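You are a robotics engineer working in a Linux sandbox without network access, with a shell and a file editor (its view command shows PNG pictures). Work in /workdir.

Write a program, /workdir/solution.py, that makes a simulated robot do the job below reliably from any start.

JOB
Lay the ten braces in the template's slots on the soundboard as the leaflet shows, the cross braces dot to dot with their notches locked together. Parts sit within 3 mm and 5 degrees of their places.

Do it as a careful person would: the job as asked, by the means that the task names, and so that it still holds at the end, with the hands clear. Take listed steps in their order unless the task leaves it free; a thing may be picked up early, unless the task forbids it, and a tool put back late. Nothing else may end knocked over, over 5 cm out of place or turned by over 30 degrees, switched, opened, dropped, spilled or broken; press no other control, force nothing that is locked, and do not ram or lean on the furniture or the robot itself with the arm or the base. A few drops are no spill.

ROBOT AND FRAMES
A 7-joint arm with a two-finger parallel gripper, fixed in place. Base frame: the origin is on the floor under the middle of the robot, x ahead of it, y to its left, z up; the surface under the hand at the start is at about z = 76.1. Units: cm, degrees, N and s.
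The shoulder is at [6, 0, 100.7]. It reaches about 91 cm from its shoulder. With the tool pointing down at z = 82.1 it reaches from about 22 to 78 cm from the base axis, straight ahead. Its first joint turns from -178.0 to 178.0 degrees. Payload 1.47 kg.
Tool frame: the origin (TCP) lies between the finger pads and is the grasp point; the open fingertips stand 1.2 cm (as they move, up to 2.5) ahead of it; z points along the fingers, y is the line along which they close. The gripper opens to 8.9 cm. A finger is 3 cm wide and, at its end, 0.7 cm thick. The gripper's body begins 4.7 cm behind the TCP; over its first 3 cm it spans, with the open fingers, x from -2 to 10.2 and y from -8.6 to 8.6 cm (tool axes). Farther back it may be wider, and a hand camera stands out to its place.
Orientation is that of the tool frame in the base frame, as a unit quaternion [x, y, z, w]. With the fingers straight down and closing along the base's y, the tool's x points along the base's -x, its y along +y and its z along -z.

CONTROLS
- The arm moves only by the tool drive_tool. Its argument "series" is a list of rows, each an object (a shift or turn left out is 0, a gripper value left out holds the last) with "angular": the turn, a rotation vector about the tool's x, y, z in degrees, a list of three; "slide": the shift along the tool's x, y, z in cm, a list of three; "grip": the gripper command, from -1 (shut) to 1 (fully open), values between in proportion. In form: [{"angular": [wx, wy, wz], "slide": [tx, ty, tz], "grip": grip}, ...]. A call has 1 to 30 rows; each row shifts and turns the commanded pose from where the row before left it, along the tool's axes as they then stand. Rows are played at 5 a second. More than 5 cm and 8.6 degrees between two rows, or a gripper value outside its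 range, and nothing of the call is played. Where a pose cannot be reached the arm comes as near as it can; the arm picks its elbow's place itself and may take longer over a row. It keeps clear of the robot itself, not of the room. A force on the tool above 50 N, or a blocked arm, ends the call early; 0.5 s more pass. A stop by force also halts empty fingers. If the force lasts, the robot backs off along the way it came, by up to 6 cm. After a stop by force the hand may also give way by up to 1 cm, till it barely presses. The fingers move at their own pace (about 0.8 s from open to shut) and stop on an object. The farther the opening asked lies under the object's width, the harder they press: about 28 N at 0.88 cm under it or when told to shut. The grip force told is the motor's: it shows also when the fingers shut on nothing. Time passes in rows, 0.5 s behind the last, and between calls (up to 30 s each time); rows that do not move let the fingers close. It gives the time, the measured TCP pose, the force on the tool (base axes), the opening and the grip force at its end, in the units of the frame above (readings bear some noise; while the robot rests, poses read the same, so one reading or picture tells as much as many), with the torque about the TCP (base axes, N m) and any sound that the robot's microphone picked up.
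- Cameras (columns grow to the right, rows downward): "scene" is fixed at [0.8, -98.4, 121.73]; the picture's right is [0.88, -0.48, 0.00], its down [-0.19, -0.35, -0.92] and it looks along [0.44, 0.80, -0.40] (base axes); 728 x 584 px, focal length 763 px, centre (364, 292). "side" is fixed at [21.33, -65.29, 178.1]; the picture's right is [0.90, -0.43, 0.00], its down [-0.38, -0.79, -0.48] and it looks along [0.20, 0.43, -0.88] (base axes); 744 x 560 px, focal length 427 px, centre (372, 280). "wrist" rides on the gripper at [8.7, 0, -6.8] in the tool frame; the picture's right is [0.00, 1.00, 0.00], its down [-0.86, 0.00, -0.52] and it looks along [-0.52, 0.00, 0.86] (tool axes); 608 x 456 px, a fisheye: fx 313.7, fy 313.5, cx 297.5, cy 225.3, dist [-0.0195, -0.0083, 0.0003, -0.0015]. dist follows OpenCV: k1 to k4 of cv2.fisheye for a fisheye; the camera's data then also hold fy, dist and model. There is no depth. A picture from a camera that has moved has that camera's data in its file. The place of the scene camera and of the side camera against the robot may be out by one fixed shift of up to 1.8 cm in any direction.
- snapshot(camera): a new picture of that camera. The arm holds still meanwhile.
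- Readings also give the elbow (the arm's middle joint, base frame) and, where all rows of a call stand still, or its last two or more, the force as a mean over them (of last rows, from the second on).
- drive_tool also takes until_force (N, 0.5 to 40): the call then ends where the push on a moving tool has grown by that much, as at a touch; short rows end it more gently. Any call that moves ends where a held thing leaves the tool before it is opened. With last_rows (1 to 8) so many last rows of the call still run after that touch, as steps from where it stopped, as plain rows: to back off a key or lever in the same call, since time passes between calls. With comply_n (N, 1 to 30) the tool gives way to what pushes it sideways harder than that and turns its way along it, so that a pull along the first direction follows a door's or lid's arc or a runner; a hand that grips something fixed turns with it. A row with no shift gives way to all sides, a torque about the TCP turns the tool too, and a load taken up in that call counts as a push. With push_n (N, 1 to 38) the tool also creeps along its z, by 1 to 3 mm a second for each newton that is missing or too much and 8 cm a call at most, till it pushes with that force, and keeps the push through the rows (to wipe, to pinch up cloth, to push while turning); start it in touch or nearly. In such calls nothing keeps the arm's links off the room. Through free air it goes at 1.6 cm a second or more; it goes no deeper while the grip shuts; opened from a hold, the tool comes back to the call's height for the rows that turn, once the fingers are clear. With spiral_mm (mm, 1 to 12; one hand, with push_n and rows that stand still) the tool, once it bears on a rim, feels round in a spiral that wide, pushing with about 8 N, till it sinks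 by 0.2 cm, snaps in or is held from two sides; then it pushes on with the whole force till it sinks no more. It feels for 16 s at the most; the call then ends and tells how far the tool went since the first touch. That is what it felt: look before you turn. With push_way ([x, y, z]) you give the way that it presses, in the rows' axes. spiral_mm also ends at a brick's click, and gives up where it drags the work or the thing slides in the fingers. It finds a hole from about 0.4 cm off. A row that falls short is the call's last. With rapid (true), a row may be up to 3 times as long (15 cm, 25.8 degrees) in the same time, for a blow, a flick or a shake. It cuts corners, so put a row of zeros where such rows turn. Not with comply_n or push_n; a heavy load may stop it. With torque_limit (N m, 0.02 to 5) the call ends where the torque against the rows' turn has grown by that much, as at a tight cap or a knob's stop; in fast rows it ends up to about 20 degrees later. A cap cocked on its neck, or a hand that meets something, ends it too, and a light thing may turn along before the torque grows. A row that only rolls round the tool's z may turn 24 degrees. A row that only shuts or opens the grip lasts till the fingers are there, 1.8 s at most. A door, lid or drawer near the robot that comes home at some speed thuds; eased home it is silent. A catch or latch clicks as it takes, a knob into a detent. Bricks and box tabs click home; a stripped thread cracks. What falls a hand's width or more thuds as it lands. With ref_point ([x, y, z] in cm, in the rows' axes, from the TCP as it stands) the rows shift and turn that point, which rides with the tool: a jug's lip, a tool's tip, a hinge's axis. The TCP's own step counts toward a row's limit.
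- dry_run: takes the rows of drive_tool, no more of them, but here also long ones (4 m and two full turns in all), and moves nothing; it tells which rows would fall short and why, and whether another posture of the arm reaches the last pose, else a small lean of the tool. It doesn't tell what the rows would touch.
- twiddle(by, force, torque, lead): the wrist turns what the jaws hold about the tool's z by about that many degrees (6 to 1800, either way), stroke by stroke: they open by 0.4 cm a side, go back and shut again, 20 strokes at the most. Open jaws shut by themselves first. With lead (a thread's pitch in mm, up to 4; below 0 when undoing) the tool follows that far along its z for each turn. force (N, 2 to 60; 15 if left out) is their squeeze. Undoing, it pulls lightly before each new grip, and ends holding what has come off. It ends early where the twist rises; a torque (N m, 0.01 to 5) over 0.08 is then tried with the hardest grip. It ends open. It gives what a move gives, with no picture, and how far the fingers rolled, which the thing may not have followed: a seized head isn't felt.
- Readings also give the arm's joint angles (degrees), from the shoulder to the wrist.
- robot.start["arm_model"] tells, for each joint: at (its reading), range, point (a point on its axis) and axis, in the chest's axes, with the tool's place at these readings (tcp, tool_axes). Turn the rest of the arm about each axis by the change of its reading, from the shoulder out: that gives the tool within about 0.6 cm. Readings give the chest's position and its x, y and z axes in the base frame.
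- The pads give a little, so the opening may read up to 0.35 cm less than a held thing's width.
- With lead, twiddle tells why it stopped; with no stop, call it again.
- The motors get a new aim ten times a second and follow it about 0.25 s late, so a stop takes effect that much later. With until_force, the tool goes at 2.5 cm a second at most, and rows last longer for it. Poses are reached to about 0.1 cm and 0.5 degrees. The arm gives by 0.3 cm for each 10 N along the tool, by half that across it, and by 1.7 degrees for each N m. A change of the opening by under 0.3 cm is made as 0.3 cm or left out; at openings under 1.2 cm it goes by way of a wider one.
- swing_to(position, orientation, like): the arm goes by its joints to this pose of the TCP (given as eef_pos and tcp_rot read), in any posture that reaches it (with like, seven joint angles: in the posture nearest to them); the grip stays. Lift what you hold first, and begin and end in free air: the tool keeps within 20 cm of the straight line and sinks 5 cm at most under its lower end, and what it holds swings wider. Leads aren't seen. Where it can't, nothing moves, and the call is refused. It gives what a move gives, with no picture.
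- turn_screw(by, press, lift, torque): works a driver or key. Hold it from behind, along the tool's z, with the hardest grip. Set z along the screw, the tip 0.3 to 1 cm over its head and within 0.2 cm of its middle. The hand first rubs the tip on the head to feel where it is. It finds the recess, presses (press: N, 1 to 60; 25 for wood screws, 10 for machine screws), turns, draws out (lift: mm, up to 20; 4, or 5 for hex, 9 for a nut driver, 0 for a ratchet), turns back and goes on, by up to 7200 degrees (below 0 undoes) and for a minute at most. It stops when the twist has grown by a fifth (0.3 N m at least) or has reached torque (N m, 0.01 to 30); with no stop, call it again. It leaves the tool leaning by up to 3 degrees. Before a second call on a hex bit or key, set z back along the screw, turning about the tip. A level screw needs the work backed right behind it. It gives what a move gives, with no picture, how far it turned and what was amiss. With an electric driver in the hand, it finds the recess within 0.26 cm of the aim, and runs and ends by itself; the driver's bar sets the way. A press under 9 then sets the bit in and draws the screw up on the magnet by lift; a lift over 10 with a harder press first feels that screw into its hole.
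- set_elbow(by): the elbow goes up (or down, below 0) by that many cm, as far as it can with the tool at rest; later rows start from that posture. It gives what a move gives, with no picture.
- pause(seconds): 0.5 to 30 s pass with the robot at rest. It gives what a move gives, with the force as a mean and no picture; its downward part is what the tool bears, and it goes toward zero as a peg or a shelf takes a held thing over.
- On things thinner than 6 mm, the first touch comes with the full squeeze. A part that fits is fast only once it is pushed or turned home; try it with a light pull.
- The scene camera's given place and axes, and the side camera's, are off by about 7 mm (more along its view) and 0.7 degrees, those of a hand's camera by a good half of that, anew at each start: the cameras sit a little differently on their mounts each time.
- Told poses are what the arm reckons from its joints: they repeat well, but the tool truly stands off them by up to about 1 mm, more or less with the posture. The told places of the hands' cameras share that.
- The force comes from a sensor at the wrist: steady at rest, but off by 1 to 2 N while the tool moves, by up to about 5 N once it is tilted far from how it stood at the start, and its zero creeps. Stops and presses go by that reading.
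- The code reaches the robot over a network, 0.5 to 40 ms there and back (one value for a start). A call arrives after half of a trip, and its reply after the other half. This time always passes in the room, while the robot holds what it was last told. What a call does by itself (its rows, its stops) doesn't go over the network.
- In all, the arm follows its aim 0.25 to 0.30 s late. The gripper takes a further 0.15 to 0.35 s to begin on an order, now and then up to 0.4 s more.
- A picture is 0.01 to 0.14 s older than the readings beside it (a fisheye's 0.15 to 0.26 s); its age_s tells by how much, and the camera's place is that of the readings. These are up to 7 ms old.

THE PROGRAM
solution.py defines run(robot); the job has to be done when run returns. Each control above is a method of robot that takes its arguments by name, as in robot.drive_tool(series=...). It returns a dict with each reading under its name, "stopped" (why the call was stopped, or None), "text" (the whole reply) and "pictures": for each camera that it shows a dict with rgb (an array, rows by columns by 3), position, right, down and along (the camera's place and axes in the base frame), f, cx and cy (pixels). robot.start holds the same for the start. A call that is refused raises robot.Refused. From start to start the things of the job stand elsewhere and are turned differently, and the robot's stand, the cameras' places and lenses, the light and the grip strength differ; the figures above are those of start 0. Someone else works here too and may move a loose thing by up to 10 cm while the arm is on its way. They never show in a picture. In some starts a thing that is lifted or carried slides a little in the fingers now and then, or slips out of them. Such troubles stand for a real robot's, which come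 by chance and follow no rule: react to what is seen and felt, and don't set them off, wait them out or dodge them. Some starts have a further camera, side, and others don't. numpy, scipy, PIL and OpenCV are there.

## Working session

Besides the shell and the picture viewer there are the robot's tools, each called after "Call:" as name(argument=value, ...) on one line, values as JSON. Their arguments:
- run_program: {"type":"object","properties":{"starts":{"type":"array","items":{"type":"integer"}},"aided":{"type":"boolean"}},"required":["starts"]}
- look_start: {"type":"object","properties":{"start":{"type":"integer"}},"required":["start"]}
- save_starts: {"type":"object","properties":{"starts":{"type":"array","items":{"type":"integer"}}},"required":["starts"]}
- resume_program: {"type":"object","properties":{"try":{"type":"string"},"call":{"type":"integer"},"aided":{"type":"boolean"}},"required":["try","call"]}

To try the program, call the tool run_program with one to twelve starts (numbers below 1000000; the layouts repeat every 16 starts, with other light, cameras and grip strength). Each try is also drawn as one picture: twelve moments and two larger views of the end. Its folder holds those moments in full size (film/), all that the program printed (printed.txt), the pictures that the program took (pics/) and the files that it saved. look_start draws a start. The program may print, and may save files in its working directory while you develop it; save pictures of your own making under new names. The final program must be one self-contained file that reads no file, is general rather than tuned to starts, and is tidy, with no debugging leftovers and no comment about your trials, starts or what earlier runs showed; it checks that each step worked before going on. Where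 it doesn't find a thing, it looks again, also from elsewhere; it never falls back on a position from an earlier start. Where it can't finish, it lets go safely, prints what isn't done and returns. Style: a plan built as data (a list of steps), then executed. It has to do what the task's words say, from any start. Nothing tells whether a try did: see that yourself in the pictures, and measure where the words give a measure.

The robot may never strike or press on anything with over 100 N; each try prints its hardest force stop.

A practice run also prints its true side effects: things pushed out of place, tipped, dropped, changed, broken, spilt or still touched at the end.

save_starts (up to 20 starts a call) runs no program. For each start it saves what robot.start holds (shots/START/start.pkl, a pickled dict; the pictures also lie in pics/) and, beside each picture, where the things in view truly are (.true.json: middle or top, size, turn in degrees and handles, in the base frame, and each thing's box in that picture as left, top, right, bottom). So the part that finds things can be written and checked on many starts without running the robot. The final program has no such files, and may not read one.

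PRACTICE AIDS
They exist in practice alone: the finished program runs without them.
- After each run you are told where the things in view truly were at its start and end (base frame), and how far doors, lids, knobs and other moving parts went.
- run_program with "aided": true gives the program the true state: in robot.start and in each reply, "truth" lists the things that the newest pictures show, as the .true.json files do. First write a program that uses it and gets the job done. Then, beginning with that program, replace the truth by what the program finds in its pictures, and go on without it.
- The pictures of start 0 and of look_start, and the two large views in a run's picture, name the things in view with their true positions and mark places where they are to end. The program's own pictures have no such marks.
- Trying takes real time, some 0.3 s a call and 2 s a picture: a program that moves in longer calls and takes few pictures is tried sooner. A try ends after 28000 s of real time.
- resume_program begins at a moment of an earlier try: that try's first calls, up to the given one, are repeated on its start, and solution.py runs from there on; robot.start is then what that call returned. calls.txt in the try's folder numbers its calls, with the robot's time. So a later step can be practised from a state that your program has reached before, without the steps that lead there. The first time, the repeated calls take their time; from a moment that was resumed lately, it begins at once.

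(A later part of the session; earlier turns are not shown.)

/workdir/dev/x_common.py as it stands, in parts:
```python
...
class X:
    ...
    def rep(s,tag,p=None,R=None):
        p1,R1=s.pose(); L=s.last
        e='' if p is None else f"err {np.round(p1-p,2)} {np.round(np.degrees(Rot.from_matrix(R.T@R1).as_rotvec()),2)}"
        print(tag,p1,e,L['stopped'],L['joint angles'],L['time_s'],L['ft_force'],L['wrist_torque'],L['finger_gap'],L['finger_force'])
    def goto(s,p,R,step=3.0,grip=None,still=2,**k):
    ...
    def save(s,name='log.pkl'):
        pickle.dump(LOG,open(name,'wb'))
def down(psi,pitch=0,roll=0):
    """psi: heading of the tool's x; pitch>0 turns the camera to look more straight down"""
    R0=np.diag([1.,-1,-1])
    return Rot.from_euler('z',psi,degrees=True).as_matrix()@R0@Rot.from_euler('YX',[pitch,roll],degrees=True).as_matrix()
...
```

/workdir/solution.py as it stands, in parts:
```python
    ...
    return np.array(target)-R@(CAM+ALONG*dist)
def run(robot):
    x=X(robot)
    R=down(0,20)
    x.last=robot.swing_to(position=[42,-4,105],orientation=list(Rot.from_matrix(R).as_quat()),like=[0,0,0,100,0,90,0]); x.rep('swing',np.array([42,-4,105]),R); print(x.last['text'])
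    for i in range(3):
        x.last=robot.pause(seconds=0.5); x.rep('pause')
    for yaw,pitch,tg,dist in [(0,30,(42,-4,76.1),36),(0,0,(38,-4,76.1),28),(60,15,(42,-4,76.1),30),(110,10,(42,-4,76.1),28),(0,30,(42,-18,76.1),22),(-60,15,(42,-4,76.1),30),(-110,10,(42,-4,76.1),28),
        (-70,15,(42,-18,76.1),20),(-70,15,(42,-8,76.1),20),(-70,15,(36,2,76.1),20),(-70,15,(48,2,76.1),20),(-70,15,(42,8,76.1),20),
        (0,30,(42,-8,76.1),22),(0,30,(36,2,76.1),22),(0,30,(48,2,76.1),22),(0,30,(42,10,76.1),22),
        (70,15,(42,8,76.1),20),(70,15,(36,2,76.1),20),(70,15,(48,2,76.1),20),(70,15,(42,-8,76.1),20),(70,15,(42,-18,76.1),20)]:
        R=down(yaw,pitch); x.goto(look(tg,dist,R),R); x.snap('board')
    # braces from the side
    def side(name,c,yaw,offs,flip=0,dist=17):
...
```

```bash
cd /workdir; cat >> dev/x_common.py <<'EOF'
class Kin:
    def __init__(s,start):
        m=start['arm_model']; s.at=np.array(m['at']); s.pt=np.array(m['point'])+start['chest position']; s.ax=np.array(m['axis']); s.ax/=np.linalg.norm(s.ax,axis=1)[:,None]
        s.tcp=np.array(m['tcp'])+start['chest position']; s.R=Rot.from_matrix(np.array(m['tool_axes']).T).as_matrix(); s.rng=np.array(m['range'])
    def fk(s,q):
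        R=np.eye(3); t=np.zeros(3); pts=[]
        for a,p,d in zip(s.ax,s.pt,np.radians(np.array(q)-s.at)):
            pts.append(R@p+t)
            Ri=Rot.from_rotvec(a*d).as_matrix(); t=t+R@(p-Ri@p); R=R@Ri
        return R@s.tcp+t,R@s.R,np.array(pts)
    def ik(s,p,R):
        from scipy.optimize import least_squares
        az=np.degrees(np.arctan2(p[1],p[0]-6)); psi=np.degrees(np.arctan2(R[1,0],R[0,0]))
        q0=np.array([az,0,0,100,0,80,(az-psi+180)%360-180])
        def f(q):
            a,b,_=s.fk(q); return np.r_[a-p,20*Rot.from_matrix(R.T@b).as_rotvec(),q[2]*0.1]
        r=least_squares(f,q0); return r.x,np.abs(r.fun).max()
EOF
cat dev/x_common.py > /tmp/t.py; cat >> /tmp/t.py <<'EOF'
st=pickle.load(open('shots/0/start.pkl','rb')); K=Kin(st)
print(K.fk([0,0,0,0,0,0,0]))
print(K.fk([0,0,0,90,0,90,0]))
print(K.fk([-109.0, -93.6, 61.2, 116.9, 100.7, 102.1, 130.0]))
print(K.ik(np.array([42,-4,105]),down(0,20)))
print(K.ik(np.array([42,-4,80]),down(0,0)))
for i in range(1,16,3):
  K=Kin(pickle.load(open(f'shots/{i}/start.pkl','rb')));print(K.fk([0,0,0,0,0,0,0])[0], K.fk([30,20,0,80,0,60,40])[0])
EOF
python3 /tmp/t.py
```

```text
(array([ -4.08990533,   0.00218699, 188.92684822]), array([[-1.        , -0.00001413, -0.00001923],
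       [ 0.00001414, -0.99999999, -0.00014652],
       [-0.00001923, -0.00014652,  0.99999999]]), array([[  6.02      ,   0.01      , 100.7       ],
       [  6.02      ,   0.01      , 100.7       ],
       [  6.02114569,   0.01064692, 129.99693667],
       [ 11.27337091,   0.00556379, 129.99903467],
       [  3.51882107,   0.00326636, 164.24238368],
       [  3.51882107,   0.00326636, 164.24238368],
       [ -4.0896568 ,   0.00588894, 173.94681864]]))
(array([ 53.12544638,   0.00485002, 113.06911989]), array([[ 1.        , -0.00002782,  0.00001923],
       [-0.00002782, -1.        , -0.00000517],
       [ 0.00001923,  0.00000517, -1.        ]]), array([[  6.02      ,   0.01      , 100.7       ],
       [  6.02      ,   0.01      , 100.7       ],
       [  6.02114569,   0.01064692, 129.99693667],
       [ 11.27337091,   0.00556379, 129.99903467],
       [ 45.51671993,   0.00275933, 137.75358434],
       [ 45.51671993,   0.00275933, 137.75358434],
       [ 53.12519793,   0.00643447, 128.04914984]]))
(array([61.32278073,  6.17464902, 97.99408996]), array([[-0.89363548, -0.16849142,  0.41596426],
       [-0.1539935 ,  0.98569886,  0.06843796],
       [-0.4215467 , -0.00289721, -0.90680206]]), array([[  6.02      ,   0.01      , 100.7       ],
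       [  6.02      ,   0.01      , 100.7       ],
       [ 15.54201123,  27.65528875,  98.86157351],
       [ 19.94400809,  26.30951476, 101.39084534],
       [ 45.70045583,   9.47265457, 118.29840397],
       [ 45.70045583,   9.47265457, 118.29840397],
       [ 55.09184225,   5.14795481, 111.57799974]]))
(array([ -7.78510408, -39.14899186,  -0.        , 143.7230462 ,   3.21941794,  55.63916681,  -9.14086236]), np.float64(1.2789769243681803e-13))
(array([ -6.35550432,  -1.64500631,   0.        , 150.86906065,  -0.00017525,  30.77704331,  -6.35948979]), np.float64(2.842170943040401e-14))
[ -4.06767249  -0.00129231 188.92509135] [ 62.82409112  32.8088285  107.53227776]
[ -4.10589356  -0.00498456 188.91886001] [ 62.81539587  32.81509384 107.52101625]
[ -4.11475972  -0.01310203 188.91650965] [ 62.81513492  32.78924718 107.51871524]
[ -4.09731339  -0.02511234 188.90567973] [ 62.83171831  32.78781486 107.50754422]
[ -4.09528071   0.01032462 188.94173231] [ 62.80019044  32.81967664 107.53278462]
```

```bash
cd /workdir; python3 - <<'EOF'
s=open('solution.py').read()
body=s[s.index('def run(robot):'):]
a=body.index("    R=down(0,20)"); b=body.index("    for i in range(3):")
new='''    K=Kin(robot.start)
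    def swing(p,R,like=True):
        q,_=K.ik(np.array(p,float),R)
        try:
            kw=dict(like=[float(v) for v in q]) if like else {}
            x.last=robot.swing_to(position=p,orientation=[float(v) for v in Rot.from_matrix(R).as_quat()],**kw); x.rep(f'swing {np.round(q)}',np.array(p),R); return True
        except robot.Refused as e: print('refused',p,np.round(q),like,e)
    swing([42,-4,105],down(0,20)) or swing([42,-4,105],down(0,0)) or swing([45,-4,108],down(-90,0))
    swing([42,-4,105],down(0,20))
    swing([42,-4,95],down(130,0)); swing([42,-4,95],down(-130,0));swing([42,-4,95],down(0,0))
    x.goto([42,-4,105],down(0,20))
'''
open('solution.py','w').write(open('dev/x_common.py').read()+body[:a]+new+body[b:])
EOF
```

```text
(no output)
```

Call:
run_program(starts=[0], aided=true)

```text
start 0: the program ran to its end; ended at 143 s after 114 calls; force stops 0; side effects: none; picture: runs/005_start0/film.png
truly, at the start (base frame, cm): red-dotted cross brace middle [46.1, 29.1, 74.8], turned -7.0 degrees; blue-dotted cross brace middle [37.8, 22.1, 74.8], turned 10.0 degrees; long tone bar middle [45.5, 45.5, 74.7], turned 54.0 degrees; short tone bar middle [57.5, -46.6, 74.7], turned -170.0 degrees; wide transverse brace middle [35.1, -35.6, 74.8], turned -7.0 degrees; narrow transverse brace middle [70.9, -33.5, 74.7], turned 26.0 degrees; finger brace middle [40.3, -56.9, 74.7], turned 50.0 degrees; finger brace middle [25.9, -41.3, 74.7], turned 145.0 degrees; finger brace middle [39.9, -50.9, 74.7], turned 95.0 degrees; finger brace middle [30.3, -30.3, 74.7], turned -36.0 degrees; leaflet middle [75.8, 1.8, 87.3], turned -77.0 degrees
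truly, at the end (base frame, cm): red-dotted cross brace middle [46.1, 29.1, 74.8], turned -7.0 degrees; blue-dotted cross brace middle [37.8, 22.1, 74.8], turned 10.0 degrees; long tone bar middle [45.5, 45.5, 74.7], turned 54.0 degrees; short tone bar middle [57.5, -46.6, 74.7], turned -170.0 degrees; wide transverse brace middle [35.1, -35.6, 74.8], turned -7.0 degrees; narrow transverse brace middle [70.9, -33.5, 74.7], turned 26.0 degrees; finger brace middle [40.3, -56.9, 74.7], turned 50.0 degrees; finger brace middle [25.9, -41.3, 74.7], turned 145.0 degrees; finger brace middle [39.9, -50.9, 74.7], turned 95.0 degrees; finger brace middle [30.3, -30.3, 74.7], turned -36.0 degrees; leaflet middle [75.8, 1.8, 87.3], turned -77.0 degrees
l got [87.1, -92.4, -87.4, 97.5, -92.1, 92.9, 34.3] 134.8 [-0.7, -0.2, 0.8] [0.07, -0.06, 0.01] 0.84 0.0
time_s: 134.8
eef_pos: [52.04, -34.0, 76.47]
tcp_rot: [0.966, -0.257, 0.0, 0.001]
ft_force: [-0.7, -0.2, 0.8]
wrist_torque: [0.07, -0.06, 0.01]
finger_gap: 0.84
finger_force: 0.0
joint angles: [87.1, -92.4, -87.4, 97.5, -92.1, 92.9, 34.3]
elbow: [9.81, -29.49, 99.69]
joints allow a turn about the tool's z of: [140.0, -200.0]
chest position: [0.02, 0.01, 100.7]
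chest axes: [[1.0, 0.0, 0.0], [0.0, 1.0, 0.0], [0.0, 0.0, 1.0]]
stopped in row 6: the force on the tool changed by as much as was asked; the commanded pose now lies on the row's line, as far along as the tool got
pause [ 52.05 -34.    76.47]  None [87.1, -92.4, -87.4, 97.5, -92.2, 92.9, 34.3] 135.8 [-0.5, -0.4, 0.3] [0.08, -0.06, 0.0] 0.84 0.1
goto [ 51.98 -34.02  78.98] err [-0.02 -0.02 -0.02] [ 0.16 -0.28  0.27] None [87.3, -90.3, -85.5, 97.0, -89.5, 94.7, 34.6] 137.0 [-0.2, -0.4, 0.0] [0.07, -0.03, 0.01] 0.84 0.0
grip -1 [ 51.98 -34.02  78.98]  None [87.3, -90.3, -85.5, 97.0, -89.5, 94.7, 34.6] 138.1 [-0.2, -0.4, -0.1] [0.05, -0.03, 0.0] 0.0 20.3
goto [ 52.   -34.02  77.21] err [ 0.   -0.02  0.01] [ 0.22 -0.06 -0.34] None [86.9, -91.4, -87.2, 97.5, -90.9, 92.8, 34.1] 139.2 [-0.2, -0.3, 0.1] [0.05, -0.03, 0.01] 0.0 20.4
goto [ 52.   -34.04  76.39] err [ 0.   -0.04  1.79] [ 0.22 -0.06 -0.34] stopped in row 7: the force on the tool changed by as much as was asked; the commanded pose now lies on the row's line, as far along as the tool got [86.9, -91.8, -88.1, 97.4, -91.3, 92.0, 34.0] 141.2 [-0.4, 0.0, 0.3] [0.04, -0.04, 0.0] 0.0 19.8
time_s: 141.2
eef_pos: [52.0, -34.04, 76.39]
tcp_rot: [0.967, -0.256, 0.0, -0.002]
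ft_force: [-0.4, 0.0, 0.3]
wrist_torque: [0.04, -0.04, 0.0]
finger_gap: 0.0
finger_force: 19.8
joint angles: [86.9, -91.8, -88.1, 97.4, -91.3, 92.0, 34.0]
elbow: [9.7, -29.49, 100.0]
joints allow a turn about the tool's z of: [140.0, -210.0]
chest position: [0.02, 0.01, 100.7]
chest axes: [[1.0, 0.0, 0.0], [0.0, 1.0, 0.0], [0.0, 0.0, 1.0]]
stopped in row 7: the force on the tool changed by as much as was asked; the commanded pose now lies on the row's line, as far along as the tool got
pause [ 52.   -34.04  76.39]  None [86.9, -91.8, -88.1, 97.5, -91.3, 92.0, 34.0] 142.2 [-0.3, -0.2, 0.0] [0.04, -0.03, 0.0] 0.0 20.0
goto [ 52.01 -33.97  79.  ] err [0.01 0.03 0.  ] [-0.36 -0.02  0.16] None [87.2, -89.3, -86.2, 97.4, -89.1, 93.8, 34.9] 143.3 [-0.5, -0.2, -0.1] [0.04, -0.07, 0.0] 0.0 19.8
```

```bash
cd /workdir; grep -E "^(goto|swing|refused|pause|grip)" runs/005_start0/printed.txt | sed 's/stopped in row.*got/TOUCH/' | cut -c1-190
```

```text
swing [ -8. -39.  -0. 144.   3.  56.  -9.] [ 41.96  -3.98 104.98] err [-0.04  0.02 -0.02] [0.09 0.15 0.13] None [-7.4, -39.2, -0.4, 143.8, 3.0, 55.5, -8.8] 4.2 [-0.3, -0.4, 0.1] [0.05, -0.04
swing [ -8. -39.  -0. 144.   3.  56.  -9.] [ 42.01  -4.   105.01] err [0.01 0.   0.01] [0.07 0.15 0.25] None [-7.4, -39.1, -0.3, 143.7, 3.0, 55.5, -8.7] 4.9 [-0.3, -0.3, 0.1] [0.03, -0.03, 0
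swing [  -6.  -20.    0.  140.    0.   60. -136.] [42.02 -3.96 94.95] err [ 0.02  0.04 -0.05] [-0.05 -0.1   0.05] None [-3.5, -19.8, -2.6, 139.8, -1.0, 59.8, -135.3] 8.1 [-0.6, -0.3, -0.3] [
swing [ -6. -20.   0. 140.   0.  60. 124.] [41.98 -3.97 95.01] err [-0.02  0.03  0.01] [-0.06 -0.15 -0.16] None [-8.3, -19.7, 1.7, 139.6, 0.9, 60.2, 122.7] 13.9 [-0.2, -0.2, -0.1] [0.03, -0.
swing [ -6. -20.   0. 140.   0.  60.  -6.] [41.98 -3.93 94.99] err [-0.02  0.07 -0.01] [-0.23  0.    0.  ] None [-5.8, -19.8, -0.2, 139.7, -0.4, 60.0, -5.9] 17.2 [0.1, 0.1, 0.2] [-0.01, 0.01
goto [ 42.01  -4.08 104.96] err [ 0.01 -0.08 -0.04] [ 0.23 -0.19  0.04] None [-5.5, -38.9, -2.1, 143.5, 1.7, 55.8, -8.0] 18.9 [-0.3, -0.3, 0.1] [0.04, -0.05, 0.02] 8.88 0.0
pause [ 42.01  -4.08 104.95]  None [-5.5, -38.9, -2.1, 143.5, 1.7, 55.8, -8.0] 19.9 [-0.4, -0.4, 0.1] [0.06, -0.06, 0.02] 8.88 0.0
pause [ 42.01  -4.08 104.95]  None [-5.5, -38.9, -2.1, 143.5, 1.7, 55.8, -8.0] 20.9 [-0.3, -0.4, 0.0] [0.06, -0.03, 0.02] 8.88 0.0
pause [ 42.01  -4.08 104.95]  None [-5.5, -38.9, -2.1, 143.5, 1.7, 55.8, -8.0] 21.9 [-0.3, -0.3, 0.1] [0.05, -0.04, 0.02] 8.88 0.0
goto [ 38.62  -4.   101.94] err [0.03 0.   0.02] [0.11 0.27 0.03] None [-5.7, -55.3, -3.4, 161.6, 2.2, 43.8, -9.6] 23.3 [-0.1, -0.1, 0.2] [0.01, 0.01, 0.01] 8.88 0.1
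goto [43.8  -4.05 93.26] err [-0.02 -0.05 -0.06] [-0.11  0.11  0.  ] None [-5.7, -14.9, -0.3, 138.4, -0.2, 56.4, -5.9] 25.0 [-0.4, -0.3, 0.1] [0.04, -0.06, 0.02] 8.88 0.2
goto [42.9  -2.47 96.26] err [0.04 0.04 0.1 ] [-0.26 -0.29 -0.04] None [6.0, -24.0, -15.7, 142.5, 8.9, 55.4, -73.5] 27.6 [-0.2, -0.3, 0.1] [0.04, -0.03, 0.0] 8.88 0.0
goto [41.03 -1.4  94.08] err [-0.03  0.03  0.01] [0.13 0.41 0.14] None [14.9, -19.0, -21.1, 139.0, 3.0, 63.3, -116.2] 30.0 [-0.5, -0.4, -0.1] [0.05, -0.07, -0.01] 8.88 0.0
goto [ 38.3  -18.01  87.91] err [-0.01 -0.01 -0.01] [ 0.03  0.13 -0.11] None [-9.4, -26.1, -24.7, 166.1, 25.3, 13.8, -57.8] 33.7 [0.0, -0.2, -0.1] [0.02, -0.01, 0.02] 8.88 0.1
goto [42.95 -5.46 96.2 ] err [0.09 0.03 0.04] [-0.02  0.13  0.  ] None [-46.8, -32.9, 41.0, 144.4, 11.7, 52.3, 44.7] 36.3 [-0.1, -0.4, -0.2] [0.05, -0.02, 0.02] 8.88 0.1
goto [41.06 -6.61 93.98] err [-0.   -0.04 -0.09] [-0.19 -0.32  0.02] None [-62.7, -30.8, 52.1, 139.6, 16.1, 62.5, 87.2] 38.6 [-0.3, 0.0, 0.0] [-0.01, -0.04, 0.01] 8.88 0.1
goto [ 41.65 -16.91  86.6 ] err [0.01 0.09 0.05] [-0.19  0.15 -0.08] None [-66.2, -15.5, 46.1, 150.6, -1.0, 30.5, 50.5] 40.8 [-0.3, -0.1, 0.0] [0.02, -0.04, 0.02] 8.88 0.1
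goto [41.57 -7.1  86.59] err [-0.07 -0.1   0.04] [ 0.17 -0.12  0.06] None [-55.2, -24.2, 51.9, 153.9, 9.4, 35.2, 57.9] 42.6 [-0.2, -0.4, -0.2] [0.05, -0.04, 0.02] 8.88 0.1
goto [35.69  2.98 86.46] err [ 0.05 -0.02 -0.09] [-0.03  0.18 -0.06] None [-24.5, -34.0, 42.4, 161.5, 10.3, 43.6, 75.6] 44.9 [-0.2, 0.2, 0.1] [-0.01, -0.03, 0.02] 8.88 0.1
goto [47.66  3.   86.58] err [0.02 0.   0.03] [ 0.11 -0.21  0.06] None [-47.3, -4.8, 57.0, 139.5, -16.0, 41.5, 91.5] 46.6 [-0.2, -0.2, -0.2] [0.02, -0.03, 0.01] 8.88 0.2
goto [41.56  8.95 86.6 ] err [-0.08 -0.05  0.05] [-0.13  0.24  0.02] None [-35.0, -18.2, 56.5, 147.1, -0.2, 43.4, 90.3] 48.2 [-0.2, -0.3, -0.1] [0.04, -0.03, 0.01] 8.88 0.0
goto [38.4  -7.95 87.82] err [ 0.09  0.05 -0.1 ] [ 0.11 -0.09  0.03] None [-3.0, -36.3, -18.9, 176.4, -3.0, 10.3, -18.3] 51.0 [-0.3, 0.0, 0.1] [0.01, -0.04, 0.01] 8.88 0.1
goto [33.48  0.44 88.03] err [ 1.17 -1.56  0.11] [ 0.05 -0.2   0.25] None [47.9, -107.9, -67.1, 181.2, -88.7, 87.0, 46.4] 54.2 [-0.1, -0.3, 0.2] [0.05, -0.01, 0.03] 8.88 0.0
goto [44.3   1.98 87.8 ] err [-0.01 -0.02 -0.12] [ 0.03 -0.09 -0.11] None [76.7, -86.4, -74.0, 160.2, -99.4, 76.3, 60.2] 56.0 [-0.2, -0.2, 0.1] [0.02, -0.02, 0.01] 8.88 0.0
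goto [38.34 10.02 87.97] err [0.03 0.02 0.05] [ 0.06 -0.09 -0.22] None [87.2, -82.4, -65.9, 167.3, -94.1, 80.8, 78.3] 57.8 [0.1, -0.1, 0.2] [0.02, 0.02, 0.02] 8.88 0.0
goto [41.62  6.92 86.53] err [-0.02 -0.08 -0.02] [-0.17  0.04  0.1 ] None [89.3, -90.3, -75.2, 147.0, -74.5, 83.5, -12.7] 60.5 [-0.4, -0.4, 0.2] [0.05, -0.06, 0.0] 8.88 0.0
goto [35.57  1.05 86.59] err [-0.07  0.05  0.04] [-0.23  0.13  0.09] None [69.0, -96.4, -71.8, 157.1, -69.9, 89.0, -22.5] 62.1 [0.3, -0.2, 0.0] [0.02, 0.04, 0.02] 8.88 0.0
goto [47.7   1.06 86.48] err [ 0.06  0.06 -0.07] [ 0.22 -0.11  0.15] None [91.1, -90.1, -77.0, 134.5, -74.9, 85.7, -23.4] 64.0 [-0.1, -0.4, 0.0] [0.07, -0.03, 0.0] 8.88 0.1
goto [41.66 -9.   86.55] err [ 0.02 -0.   -0.  ] [ 0.08 -0.08 -0.03] None [70.5, -94.7, -74.5, 140.1, -71.6, 91.9, -37.7] 65.8 [0.0, -0.2, 0.1] [0.02, 0.0, 0.01] 8.88 0.1
goto [ 41.67 -19.06  86.56] err [ 0.03 -0.06  0.01] [ 0.01  0.01 -0.04] None [65.8, -95.1, -74.6, 129.8, -71.7, 96.1, -52.0] 67.6 [-0.5, -0.2, -0.2] [0.04, -0.08, 0.0] 8.88 0.2
goto [41.92 10.12 90.03] err [-0.08  0.12  0.03] [ 0.16 -0.04 -0.26] None [105.7, -72.4, -70.3, 136.5, -63.6, 90.1, 5.0] 70.5 [-0.1, -0.2, -0.2] [0.02, -0.03, 0.0] 8.88 0.1
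goto [29.31 24.36 84.54] err [ 0.05 -0.09 -0.05] [-0.32 -0.01  0.16] None [139.7, -63.5, -77.9, 140.9, -64.2, 88.9, 0.5] 72.9 [0.0, -0.3, -0.4] [0.04, -0.01, 0.01] 8.88 0.1
goto [37.13 25.91 84.61] err [-0.01  0.07  0.02] [ 0.32 -0.11 -0.07] None [144.8, -63.0, -84.7, 127.7, -66.7, 89.8, -8.8] 74.4 [-0.4, 0.1, 0.0] [-0.01, -0.07, 0.02] 8.88 0.1
goto [45.1  27.21 84.55] err [ 0.08 -0.02 -0.04] [-0.09 -0.07 -0.03] None [151.2, -63.8, -90.8, 113.6, -69.8, 90.6, -17.3] 76.0 [-0.4, -0.1, 0.0] [0.01, -0.05, 0.01] 8.88 0.1
goto [38.61 33.81 84.61] err [-0.01 -0.04  0.02] [-0.1  -0.03 -0.14] None [162.6, -62.7, -92.4, 111.0, -63.5, 90.4, 7.2] 77.7 [-0.3, -0.2, -0.2] [0.02, -0.04, 0.01] 8.88 0.1
goto [46.53 32.81 84.58] err [-0.03 -0.06 -0.01] [-0.07 -0.03  0.18] None [164.7, -63.7, -96.9, 99.2, -65.4, 91.7, -2.8] 79.3 [-0.2, -0.2, -0.1] [0.03, -0.04, 0.01] 8.88 0.0
goto [54.56 31.82 84.57] err [ 0.06 -0.08 -0.02] [0.35 0.19 0.14] None [169.9, -67.1, -100.6, 83.0, -68.3, 94.6, -13.6] 80.9 [-0.3, -0.2, -0.2] [0.02, -0.06, 0.02] 8.88 0.0
goto [48.52 43.33 84.53] err [-0.05  0.06  0.04] [-0.14  0.09 -0.14] None [172.8, -77.4, -92.3, 83.5, -66.1, 84.9, 111.2] 84.8 [-0.1, -0.6, 0.1] [0.09, -0.03, -0.02] 8.88 0.1
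goto [41.99 -0.01 89.88] err [-0.01 -0.01 -0.12] [ 0.21 -0.15 -0.08] None [91.8, -83.1, -67.6, 138.4, -68.3, 99.1, 73.3] 88.8 [0.3, 0.1, 0.2] [-0.01, 0.05, 0.01] 8.88 0.0
goto [ 34.59 -39.38  84.65] err [-0.05 -0.01  0.06] [ 0.41  0.1  -0.03] None [59.0, -88.7, -79.2, 107.2, -73.4, 100.6, 86.0] 92.5 [-0.3, -0.4, 0.4] [0.05, -0.05, 0.0] 8.88 0.1
goto [ 26.92 -39.79  82.35] err [0.02 0.08 0.05] [ 0.31 -0.01  0.14] None [46.1, -91.2, -79.2, 129.5, -94.5, 105.3, -61.2] 97.5 [-0.3, -0.2, -0.1] [0.04, -0.04, 0.01] 8.88 0.1
goto [ 41.64 -50.73  82.35] err [-0.    0.02  0.05] [-0.2   0.16 -0.28] None [87.6, -85.9, -83.7, 73.3, -93.0, 107.8, -25.2] 99.8 [-0.4, -0.3, -0.1] [0.05, -0.05, -0.01] 8.88 0.0
goto [ 49.48 -50.51  83.41] err [-8.68 -0.17 -1.08] [ -9.62   0.08 -43.5 ] None [120.6, -83.4, -84.2, 22.4, -93.5, 110.3, -1.5] 101.7 [-0.4, -0.5, -0.1] [0.07, -0.04, -0.02] 8.88 0.1
goto [ 50.25 -49.86  83.53] err [-22.32 -12.95  -0.96] [ -6.07   0.26 -26.93] None [122.1, -83.3, -84.2, 21.2, -93.4, 110.2, -0.3] 102.5 [-0.4, -0.3, -0.2] [0.06, -0.06, -0.02] 8.88 0.1
goto [ 52.04 -34.    79.96] err [ 0.04  0.   -0.04] [ 0.08 -0.14  0.38] None [87.8, -92.7, -82.2, 96.8, -91.5, 98.2, 34.7] 104.8 [-0.5, -0.6, 0.1] [0.08, -0.08, 0.0] 8.88 0.1
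grip 1 [ 52.04 -33.99  79.95]  None [87.8, -92.7, -82.2, 96.8, -91.5, 98.2, 34.7] 105.5 [-0.5, -0.6, 0.0] [0.09, -0.08, 0.0] 8.88 0.1
goto [ 52.01 -33.96  77.26] err [0.01 0.04 0.06] [ 0.09  0.33 -0.09] None [87.0, -95.2, -84.1, 97.9, -94.4, 96.2, 34.3] 106.7 [-0.1, -0.4, -0.1] [0.06, -0.02, 0.0] 8.88 0.1
goto [ 51.99 -34.06  75.17] err [-0.01 -0.06  0.57] [ 0.08 -0.14 -0.09] TOUCH [87.2, -96.1, -86.2, 97.2, -95.4, 94.6, 33.9] 109.8 [-0.1, -0.2, 0.6] [0.04, 0.02, -0.01] 8.88 0.2
pause [ 52.   -34.07  75.17]  None [87.2, -96.1, -86.2, 97.2, -95.4, 94.6, 33.9] 110.8 [0.0, -0.4, 0.2] [0.06, 0.01, 0.0] 8.88 0.3
goto [ 52.02 -33.94  78.99] err [ 0.02  0.06 -0.01] [ 0.11 -0.03 -0.09] None [87.4, -92.9, -83.4, 97.4, -92.0, 96.8, 34.5] 112.1 [-0.4, -0.2, -0.1] [0.03, -0.07, 0.0] 8.88 0.0
grip 0 [ 52.02 -33.94  78.99]  None [87.4, -92.9, -83.4, 97.4, -92.0, 96.8, 34.5] 113.5 [-0.3, -0.3, 0.0] [0.04, -0.05, 0.0] 4.41 0.0
goto [ 51.94 -34.02  77.19] err [-0.06 -0.02 -0.01] [ 0.11 -0.03  0.02] None [87.0, -93.9, -85.2, 97.6, -93.2, 95.2, 34.3] 114.6 [-0.3, -0.3, -0.1] [0.06, -0.04, 0.0] 4.41 0.1
goto [ 51.97 -34.02  76.32] err [-0.03 -0.02  1.72] [-0.33  0.09 -0.09] TOUCH [87.2, -94.9, -85.5, 97.6, -94.6, 95.3, 34.4] 116.5 [-0.6, -0.4, 0.7] [0.09, -0.02, 0.02] 4.41 0.1
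pause [ 51.98 -34.02  76.32]  None [87.2, -94.9, -85.5, 97.7, -94.6, 95.3, 34.4] 117.5 [-0.4, -0.4, 0.1] [0.08, -0.03, 0.01] 4.41 0.1
goto [ 51.97 -34.05  78.96] err [-0.03 -0.05 -0.04] [ 0.11 -0.03 -0.09] None [87.4, -92.9, -83.5, 97.3, -91.9, 96.8, 34.3] 118.6 [-0.2, -0.3, 0.2] [0.05, -0.03, 0.0] 4.41 0.0
grip -0.4 [ 51.97 -34.06  78.95]  None [87.4, -92.9, -83.5, 97.2, -91.9, 96.8, 34.3] 119.8 [-0.3, -0.4, 0.0] [0.06, -0.04, -0.01] 2.61 0.1
goto [ 52.02 -33.92  77.28] err [0.02 0.08 0.08] [ 0.11 -0.03 -0.09] None [87.1, -93.8, -85.1, 97.6, -93.1, 95.2, 34.4] 120.9 [-0.4, -0.6, -0.1] [0.09, -0.06, 0.0] 2.61 0.2
goto [ 51.96 -34.    76.44] err [-0.04  0.    1.84] [ 0.11 -0.03 -0.09] TOUCH [87.0, -94.1, -86.0, 97.6, -93.5, 94.5, 34.3] 122.8 [-0.5, -0.1, 0.4] [0.06, -0.02, 0.0] 2.61 0.0
pause [ 51.97 -34.    76.44]  None [87.0, -94.2, -86.0, 97.6, -93.5, 94.4, 34.3] 123.8 [-0.4, -0.3, 0.0] [0.06, -0.03, 0.0] 2.61 0.2
goto [ 51.98 -33.93  79.01] err [-0.02  0.07  0.01] [-0.08  0.14  0.27] None [87.3, -91.9, -84.2, 97.5, -91.3, 96.0, 34.9] 124.9 [-0.3, -0.1, 0.1] [0.02, -0.04, 0.0] 2.61 0.0
grip -0.6 [ 51.98 -33.94  79.  ]  None [87.3, -91.9, -84.2, 97.5, -91.3, 96.0, 34.9] 125.9 [-0.2, -0.2, 0.1] [0.03, -0.04, 0.0] 1.8 0.1
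goto [ 52.02 -34.04  77.19] err [ 0.02 -0.04 -0.01] [-0.11  0.03  0.27] None [87.1, -92.9, -86.0, 97.5, -92.5, 94.4, 34.7] 127.0 [-0.5, -0.3, -0.3] [0.06, -0.08, 0.01] 1.8 0.1
goto [ 52.07 -34.06  76.47] err [ 0.07 -0.06  1.87] [-0.11  0.03 -0.2 ] TOUCH [87.2, -93.2, -86.7, 97.4, -92.8, 93.7, 34.2] 128.7 [-0.5, -0.2, 0.5] [0.06, -0.04, 0.02] 1.8 0.2
pause [ 52.08 -34.06  76.48]  None [87.2, -93.2, -86.7, 97.4, -92.9, 93.7, 34.2] 129.7 [-0.4, -0.4, 0.1] [0.05, -0.04, 0.01] 1.8 0.1
goto [ 51.93 -33.96  79.  ] err [-0.07  0.04  0.  ] [-0.11  0.03  0.27] None [87.1, -91.1, -84.9, 97.5, -90.5, 95.3, 34.9] 130.9 [-0.3, -0.4, -0.1] [0.06, -0.05, 0.0] 1.8 0.0
grip -0.8 [ 51.93 -33.96  79.  ]  None [87.1, -91.1, -84.9, 97.5, -90.5, 95.3, 34.9] 132.0 [-0.2, -0.4, -0.1] [0.06, -0.03, 0.0] 0.84 0.0
goto [ 52.04 -34.05  77.22] err [ 0.04 -0.05  0.02] [-0.08  0.14 -0.2 ] None [87.1, -92.1, -86.6, 97.5, -91.7, 93.6, 34.3] 133.2 [-0.1, -0.6, 0.0] [0.1, -0.03, 0.01] 0.84 0.0
goto [ 52.04 -34.    76.47] err [0.04 0.   1.87] [-0.11  0.03 -0.2 ] TOUCH [87.1, -92.4, -87.4, 97.5, -92.1, 92.9, 34.3] 134.8 [-0.7, -0.2, 0.8] [0.07, -0.06, 0.01] 0.84 0.0
pause [ 52.05 -34.    76.47]  None [87.1, -92.4, -87.4, 97.5, -92.2, 92.9, 34.3] 135.8 [-0.5, -0.4, 0.3] [0.08, -0.06, 0.0] 0.84 0.1
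goto [ 51.98 -34.02  78.98] err [-0.02 -0.02 -0.02] [ 0.16 -0.28  0.27] None [87.3, -90.3, -85.5, 97.0, -89.5, 94.7, 34.6] 137.0 [-0.2, -0.4, 0.0] [0.07, -0.03, 0.01] 0.84 0.0
grip -1 [ 51.98 -34.02  78.98]  None [87.3, -90.3, -85.5, 97.0, -89.5, 94.7, 34.6] 138.1 [-0.2, -0.4, -0.1] [0.05, -0.03, 0.0] 0.0 20.3
goto [ 52.   -34.02  77.21] err [ 0.   -0.02  0.01] [ 0.22 -0.06 -0.34] None [86.9, -91.4, -87.2, 97.5, -90.9, 92.8, 34.1] 139.2 [-0.2, -0.3, 0.1] [0.05, -0.03, 0.01] 0.0 20.4
goto [ 52.   -34.04  76.39] err [ 0.   -0.04  1.79] [ 0.22 -0.06 -0.34] TOUCH [86.9, -91.8, -88.1, 97.4, -91.3, 92.0, 34.0] 141.2 [-0.4, 0.0, 0.3] [0.04, -0.04, 0.0] 0.0 19.8
pause [ 52.   -34.04  76.39]  None [86.9, -91.8, -88.1, 97.5, -91.3, 92.0, 34.0] 142.2 [-0.3, -0.2, 0.0] [0.04, -0.03, 0.0] 0.0 20.0
goto [ 52.01 -33.97  79.  ] err [0.01 0.03 0.  ] [-0.36 -0.02  0.16] None [87.2, -89.3, -86.2, 97.4, -89.1, 93.8, 34.9] 143.3 [-0.5, -0.2, -0.1] [0.04, -0.07, 0.0] 0.0 19.8
```

```bash
cd /workdir; python3 -c "
import pickle,numpy as np
from PIL import Image
from scipy.spatial.transform import Rotation as R
L=pickle.load(open('runs/005_start0/log.pkl','rb'))
for i,(tag,d,l) in enumerate(L):
    w=d['pictures']['wrist']; Rt=R.from_quat(l['tcp_rot']).as_matrix()
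    if i%3==0: print(i,tag,np.round(Rt.T@(w['position']-l['eef_pos']),3),np.round(Rt.T@w['right'],4),np.round(Rt.T@w['along'],4),w['age_s'])
W=Image.new('RGB',(1824,1368))
for i,n in enumerate([21,22,23,24,25,26,27,28,30]):
    W.paste(Image.fromarray(L[n][1]['pictures']['wrist']['rgb']),((i%3)*608,(i//3)*456))
W.save('/tmp/a.png')
"
```

```text
0 board [ 8.657e+00 -8.000e-03 -6.758e+00] [-3.0e-04  1.0e+00 -1.6e-03] [-0.5194  0.0012  0.8546] 0.221
3 board [ 8.666e+00  5.000e-03 -6.735e+00] [-8.000e-04  9.999e-01  8.000e-04] [-0.518  -0.0011  0.8553] 0.21
6 board [ 8.645  0.014 -6.773] [-2.e-04  1.e+00 -7.e-04] [-5.156e-01  5.000e-04  8.568e-01] 0.21
9 board [ 8.618 -0.031 -6.749] [ 3.000e-04  9.999e-01 -3.700e-03] [-0.5167  0.0034  0.8562] 0.225
12 board [ 8.649  0.023 -6.734] [-1.7e-03  1.0e+00 -5.0e-04] [-5.190e-01 -4.000e-04  8.548e-01] 0.212
15 board [ 8.658e+00 -3.000e-03 -6.729e+00] [-1.0e-04  1.0e+00 -1.8e-03] [-0.5193  0.0015  0.8547] 0.221
18 board [ 8.661e+00  5.000e-03 -6.741e+00] [-7.000e-04  9.999e-01 -9.000e-04] [-5.185e-01  3.000e-04  8.551e-01] 0.208
21 blue [ 8.676  0.02  -6.743] [0.0012 0.9999 0.0026] [-0.518  -0.0017  0.8553] 0.206
24 red [ 8.659 -0.011 -6.763] [-0.001   1.      0.0016] [-0.5176 -0.0018  0.8556] 0.215
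27 long [ 8.682 -0.042 -6.768] [ 2.e-04  1.e+00 -1.e-03] [-0.5176  0.0009  0.8557] 0.237
30 finger [ 8.666e+00  6.000e-03 -6.782e+00] [-5.e-04  1.e+00 -0.e+00] [-5.172e-01 -2.000e-04  8.559e-01] 0.209
33 fingers 1 [ 8.65  -0.03  -6.764] [-0.0015  1.     -0.0021] [-0.5172  0.0011  0.8559] 0.214
36 fingers -0.6 [ 8.674 -0.01  -6.756] [-0.001   1.     -0.0014] [-5.187e-01  7.000e-04  8.549e-01] 0.231
```

View /tmp/a.png

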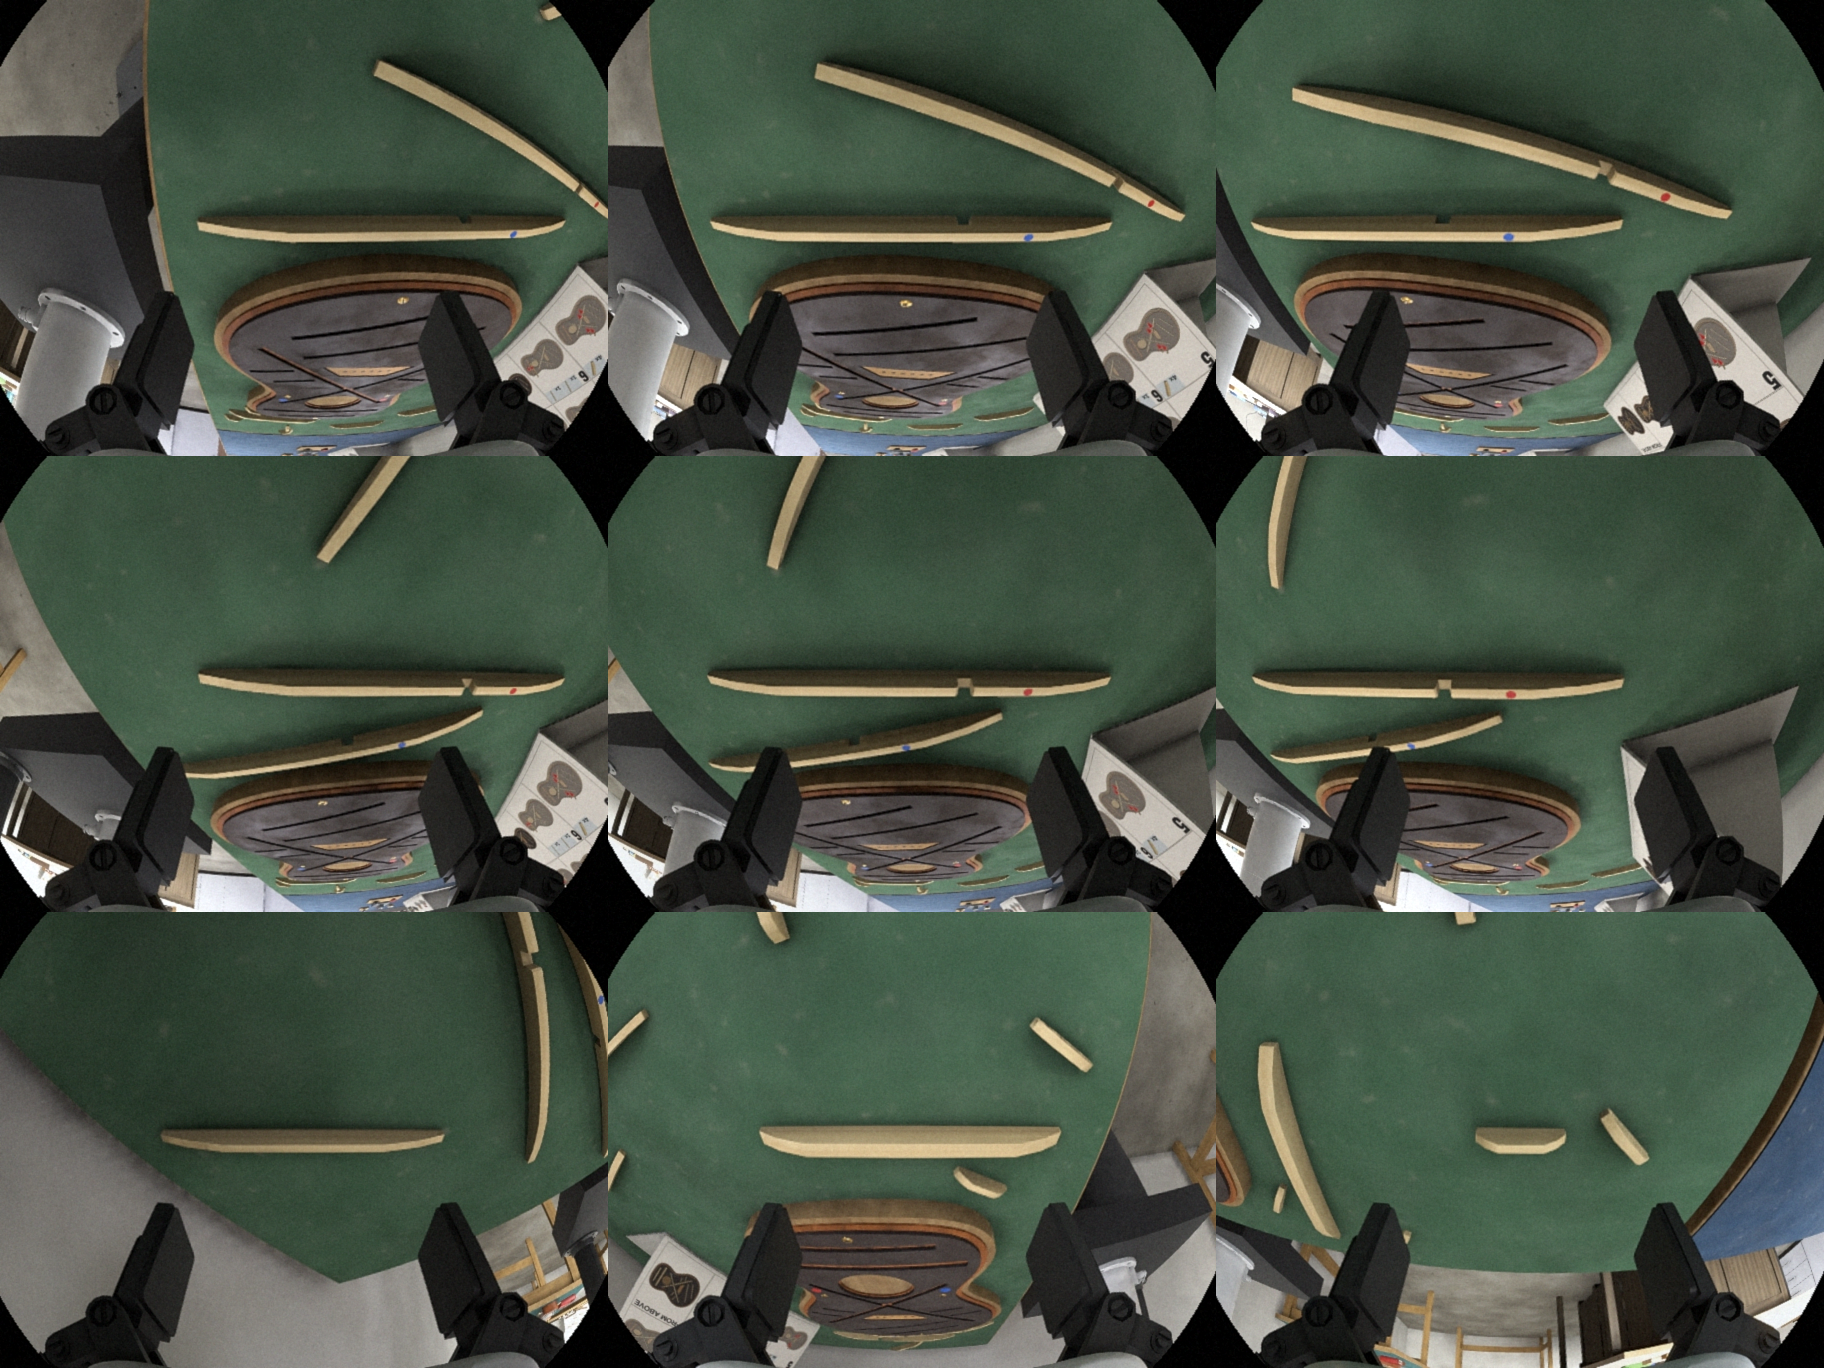

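```bash
cd /workdir; cat > dev/g.py <<'EOF'
import numpy as np, pickle, cv2
from scipy.spatial.transform import Rotation as Rot
from scipy.ndimage import map_coordinates, gaussian_filter
from PIL import Image
np.set_printoptions(suppress=True,linewidth=200,precision=3)
class Cam:
    def __init__(s,pic):
        s.pic=pic; s.rgb=pic['rgb']; s.t=np.array(pic['position'],float)
        s.R=Rot.from_matrix(np.array([pic['right'],pic['down'],pic['along']]).T).as_matrix()
        s.f=np.array([pic['f'],pic.get('fy',pic['f'])]); s.c=np.array([pic['cx'],pic['cy']]); s.k=np.array(pic['dist']) if pic.get('model')=='fisheye' else None
    def moved(s,d,intr=None):
        import copy
        c=copy.copy(s); c.t=s.t+s.R@d[:3]; c.R=s.R@Rot.from_rotvec(d[3:6]).as_matrix()
        if intr is not None: c.f=s.f*(1+intr[0]); c.c=s.c+intr[1:3]; c.k=s.k+np.array([intr[3],0,0,0])
        return c
    def project(s,P):
        q=(P-s.t)@s.R
        if s.k is None: return q[...,:2]/q[...,2:]*s.f+s.c
        r=np.hypot(q[...,0],q[...,1])+1e-12; th=np.arctan2(r,q[...,2]); t2=th*th; k=s.k
        td=th*(1+t2*(k[0]+t2*(k[1]+t2*(k[2]+t2*k[3]))))
        return q[...,:2]*(td/r)[...,None]*s.f+s.c
def ortho(cam,o,ang,xr,yr,z,res,img=None):
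    xs=np.arange(xr[0],xr[1],res); ys=np.arange(yr[1],yr[0],-res); X,Y=np.meshgrid(xs,ys); c,s=np.cos(ang),np.sin(ang)
    P=np.stack([o[0]+c*X-s*Y,o[1]+s*X+c*Y,np.full_like(X,z)],-1); uv=cam.project(P).astype(np.float32)
    return cv2.remap(cam.rgb if img is None else img,uv[...,0],uv[...,1],cv2.INTER_CUBIC)
def load(run):
    return pickle.load(open(f'/workdir/runs/{run}/log.pkl','rb'))
EOF
cat > /tmp/t.py <<'EOF'
import sys; sys.path.insert(0,'/workdir/dev')
from g import *
L=load('005_start0')
ims=[ortho(Cam(L[i][1]['pictures']['wrist']),(42,-8),np.pi/2,(-21,29),(-18,18),76.3,0.03) for i in (0,2,3,5,6)]
im=np.median(np.array(ims),0).astype(np.uint8)
im=np.clip(im*1.5,0,255).astype(np.uint8)
for x in range(-20,29,2):
    u=int((x+21)/0.03); cv2.line(im,(u,0),(u,12),(255,255,0)); cv2.putText(im,str(x),(u-8,28),0,0.45,(255,255,0))
for y in range(-16,18,2):
    v=int((18-y)/0.03); cv2.line(im,(0,v),(12,v),(255,255,0)); cv2.putText(im,str(y),(14,v+4),0,0.45,(255,255,0))
Image.fromarray(im).save('/tmp/a.png')
EOF
python3 /tmp/t.py
```

```text
(no output)
```

View /tmp/a.png

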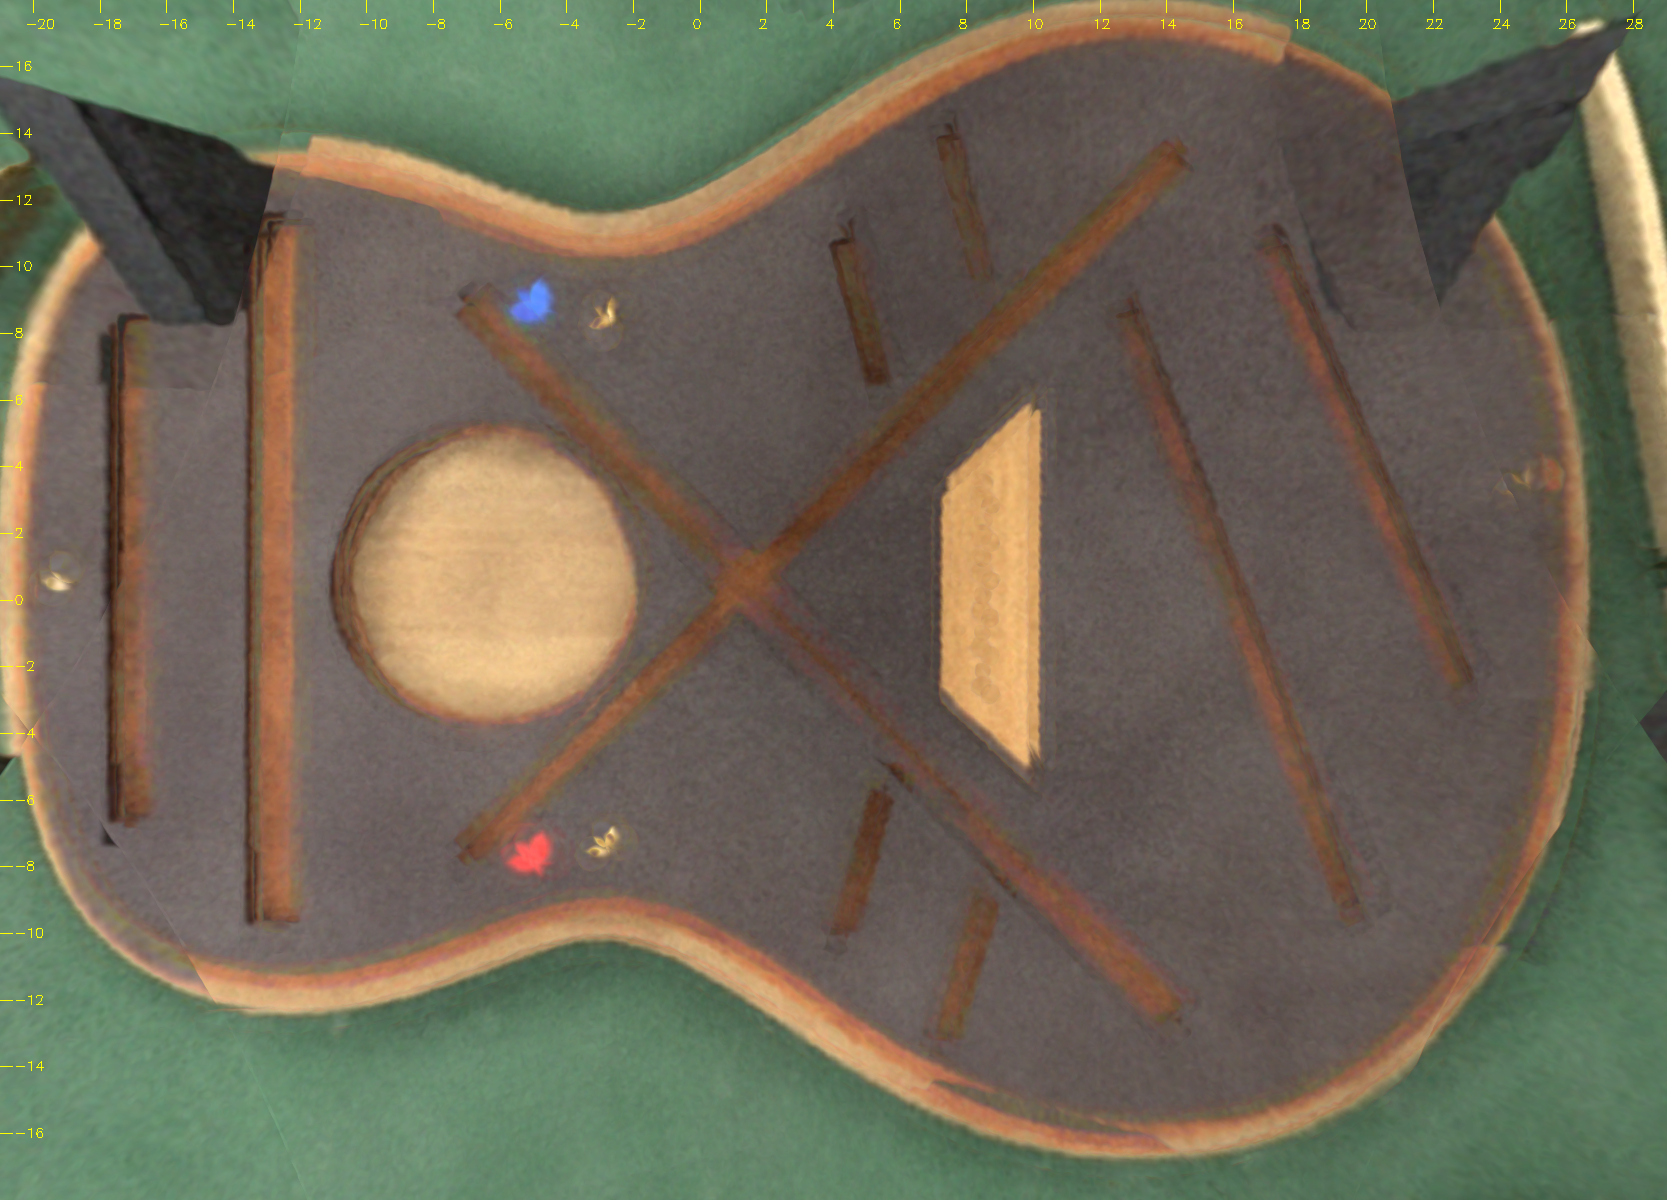

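```bash
cd /workdir; cat > /tmp/t.py <<'EOF'
import sys; sys.path.insert(0,'/workdir/dev')
from g import *
L=load('005_start0')
W=Image.new('RGB',(1800,1200))
def crop(i,b,pos,s=6,gain=1.6):
    a=L[i][1]['pictures']['wrist']['rgb'][b[1]:b[3],b[0]:b[2]]
    W.paste(Image.fromarray(np.clip(a*gain,0,255).astype(np.uint8)).resize((a.shape[1]*s,a.shape[0]*s),Image.NEAREST),pos)
crop(9,(200,100,350,220),(0,0))
crop(20,(200,60,350,180),(900,0))
crop(30,(250,195,400,270),(0,730),6,1.2)
crop(26,(215,200,415,260),(900,730),4,1.2)
crop(23,(215,200,415,260),(900,970),4,1.2)
W.save('/tmp/a.png')
EOF
python3 /tmp/t.py
```

```text
(no output)
```

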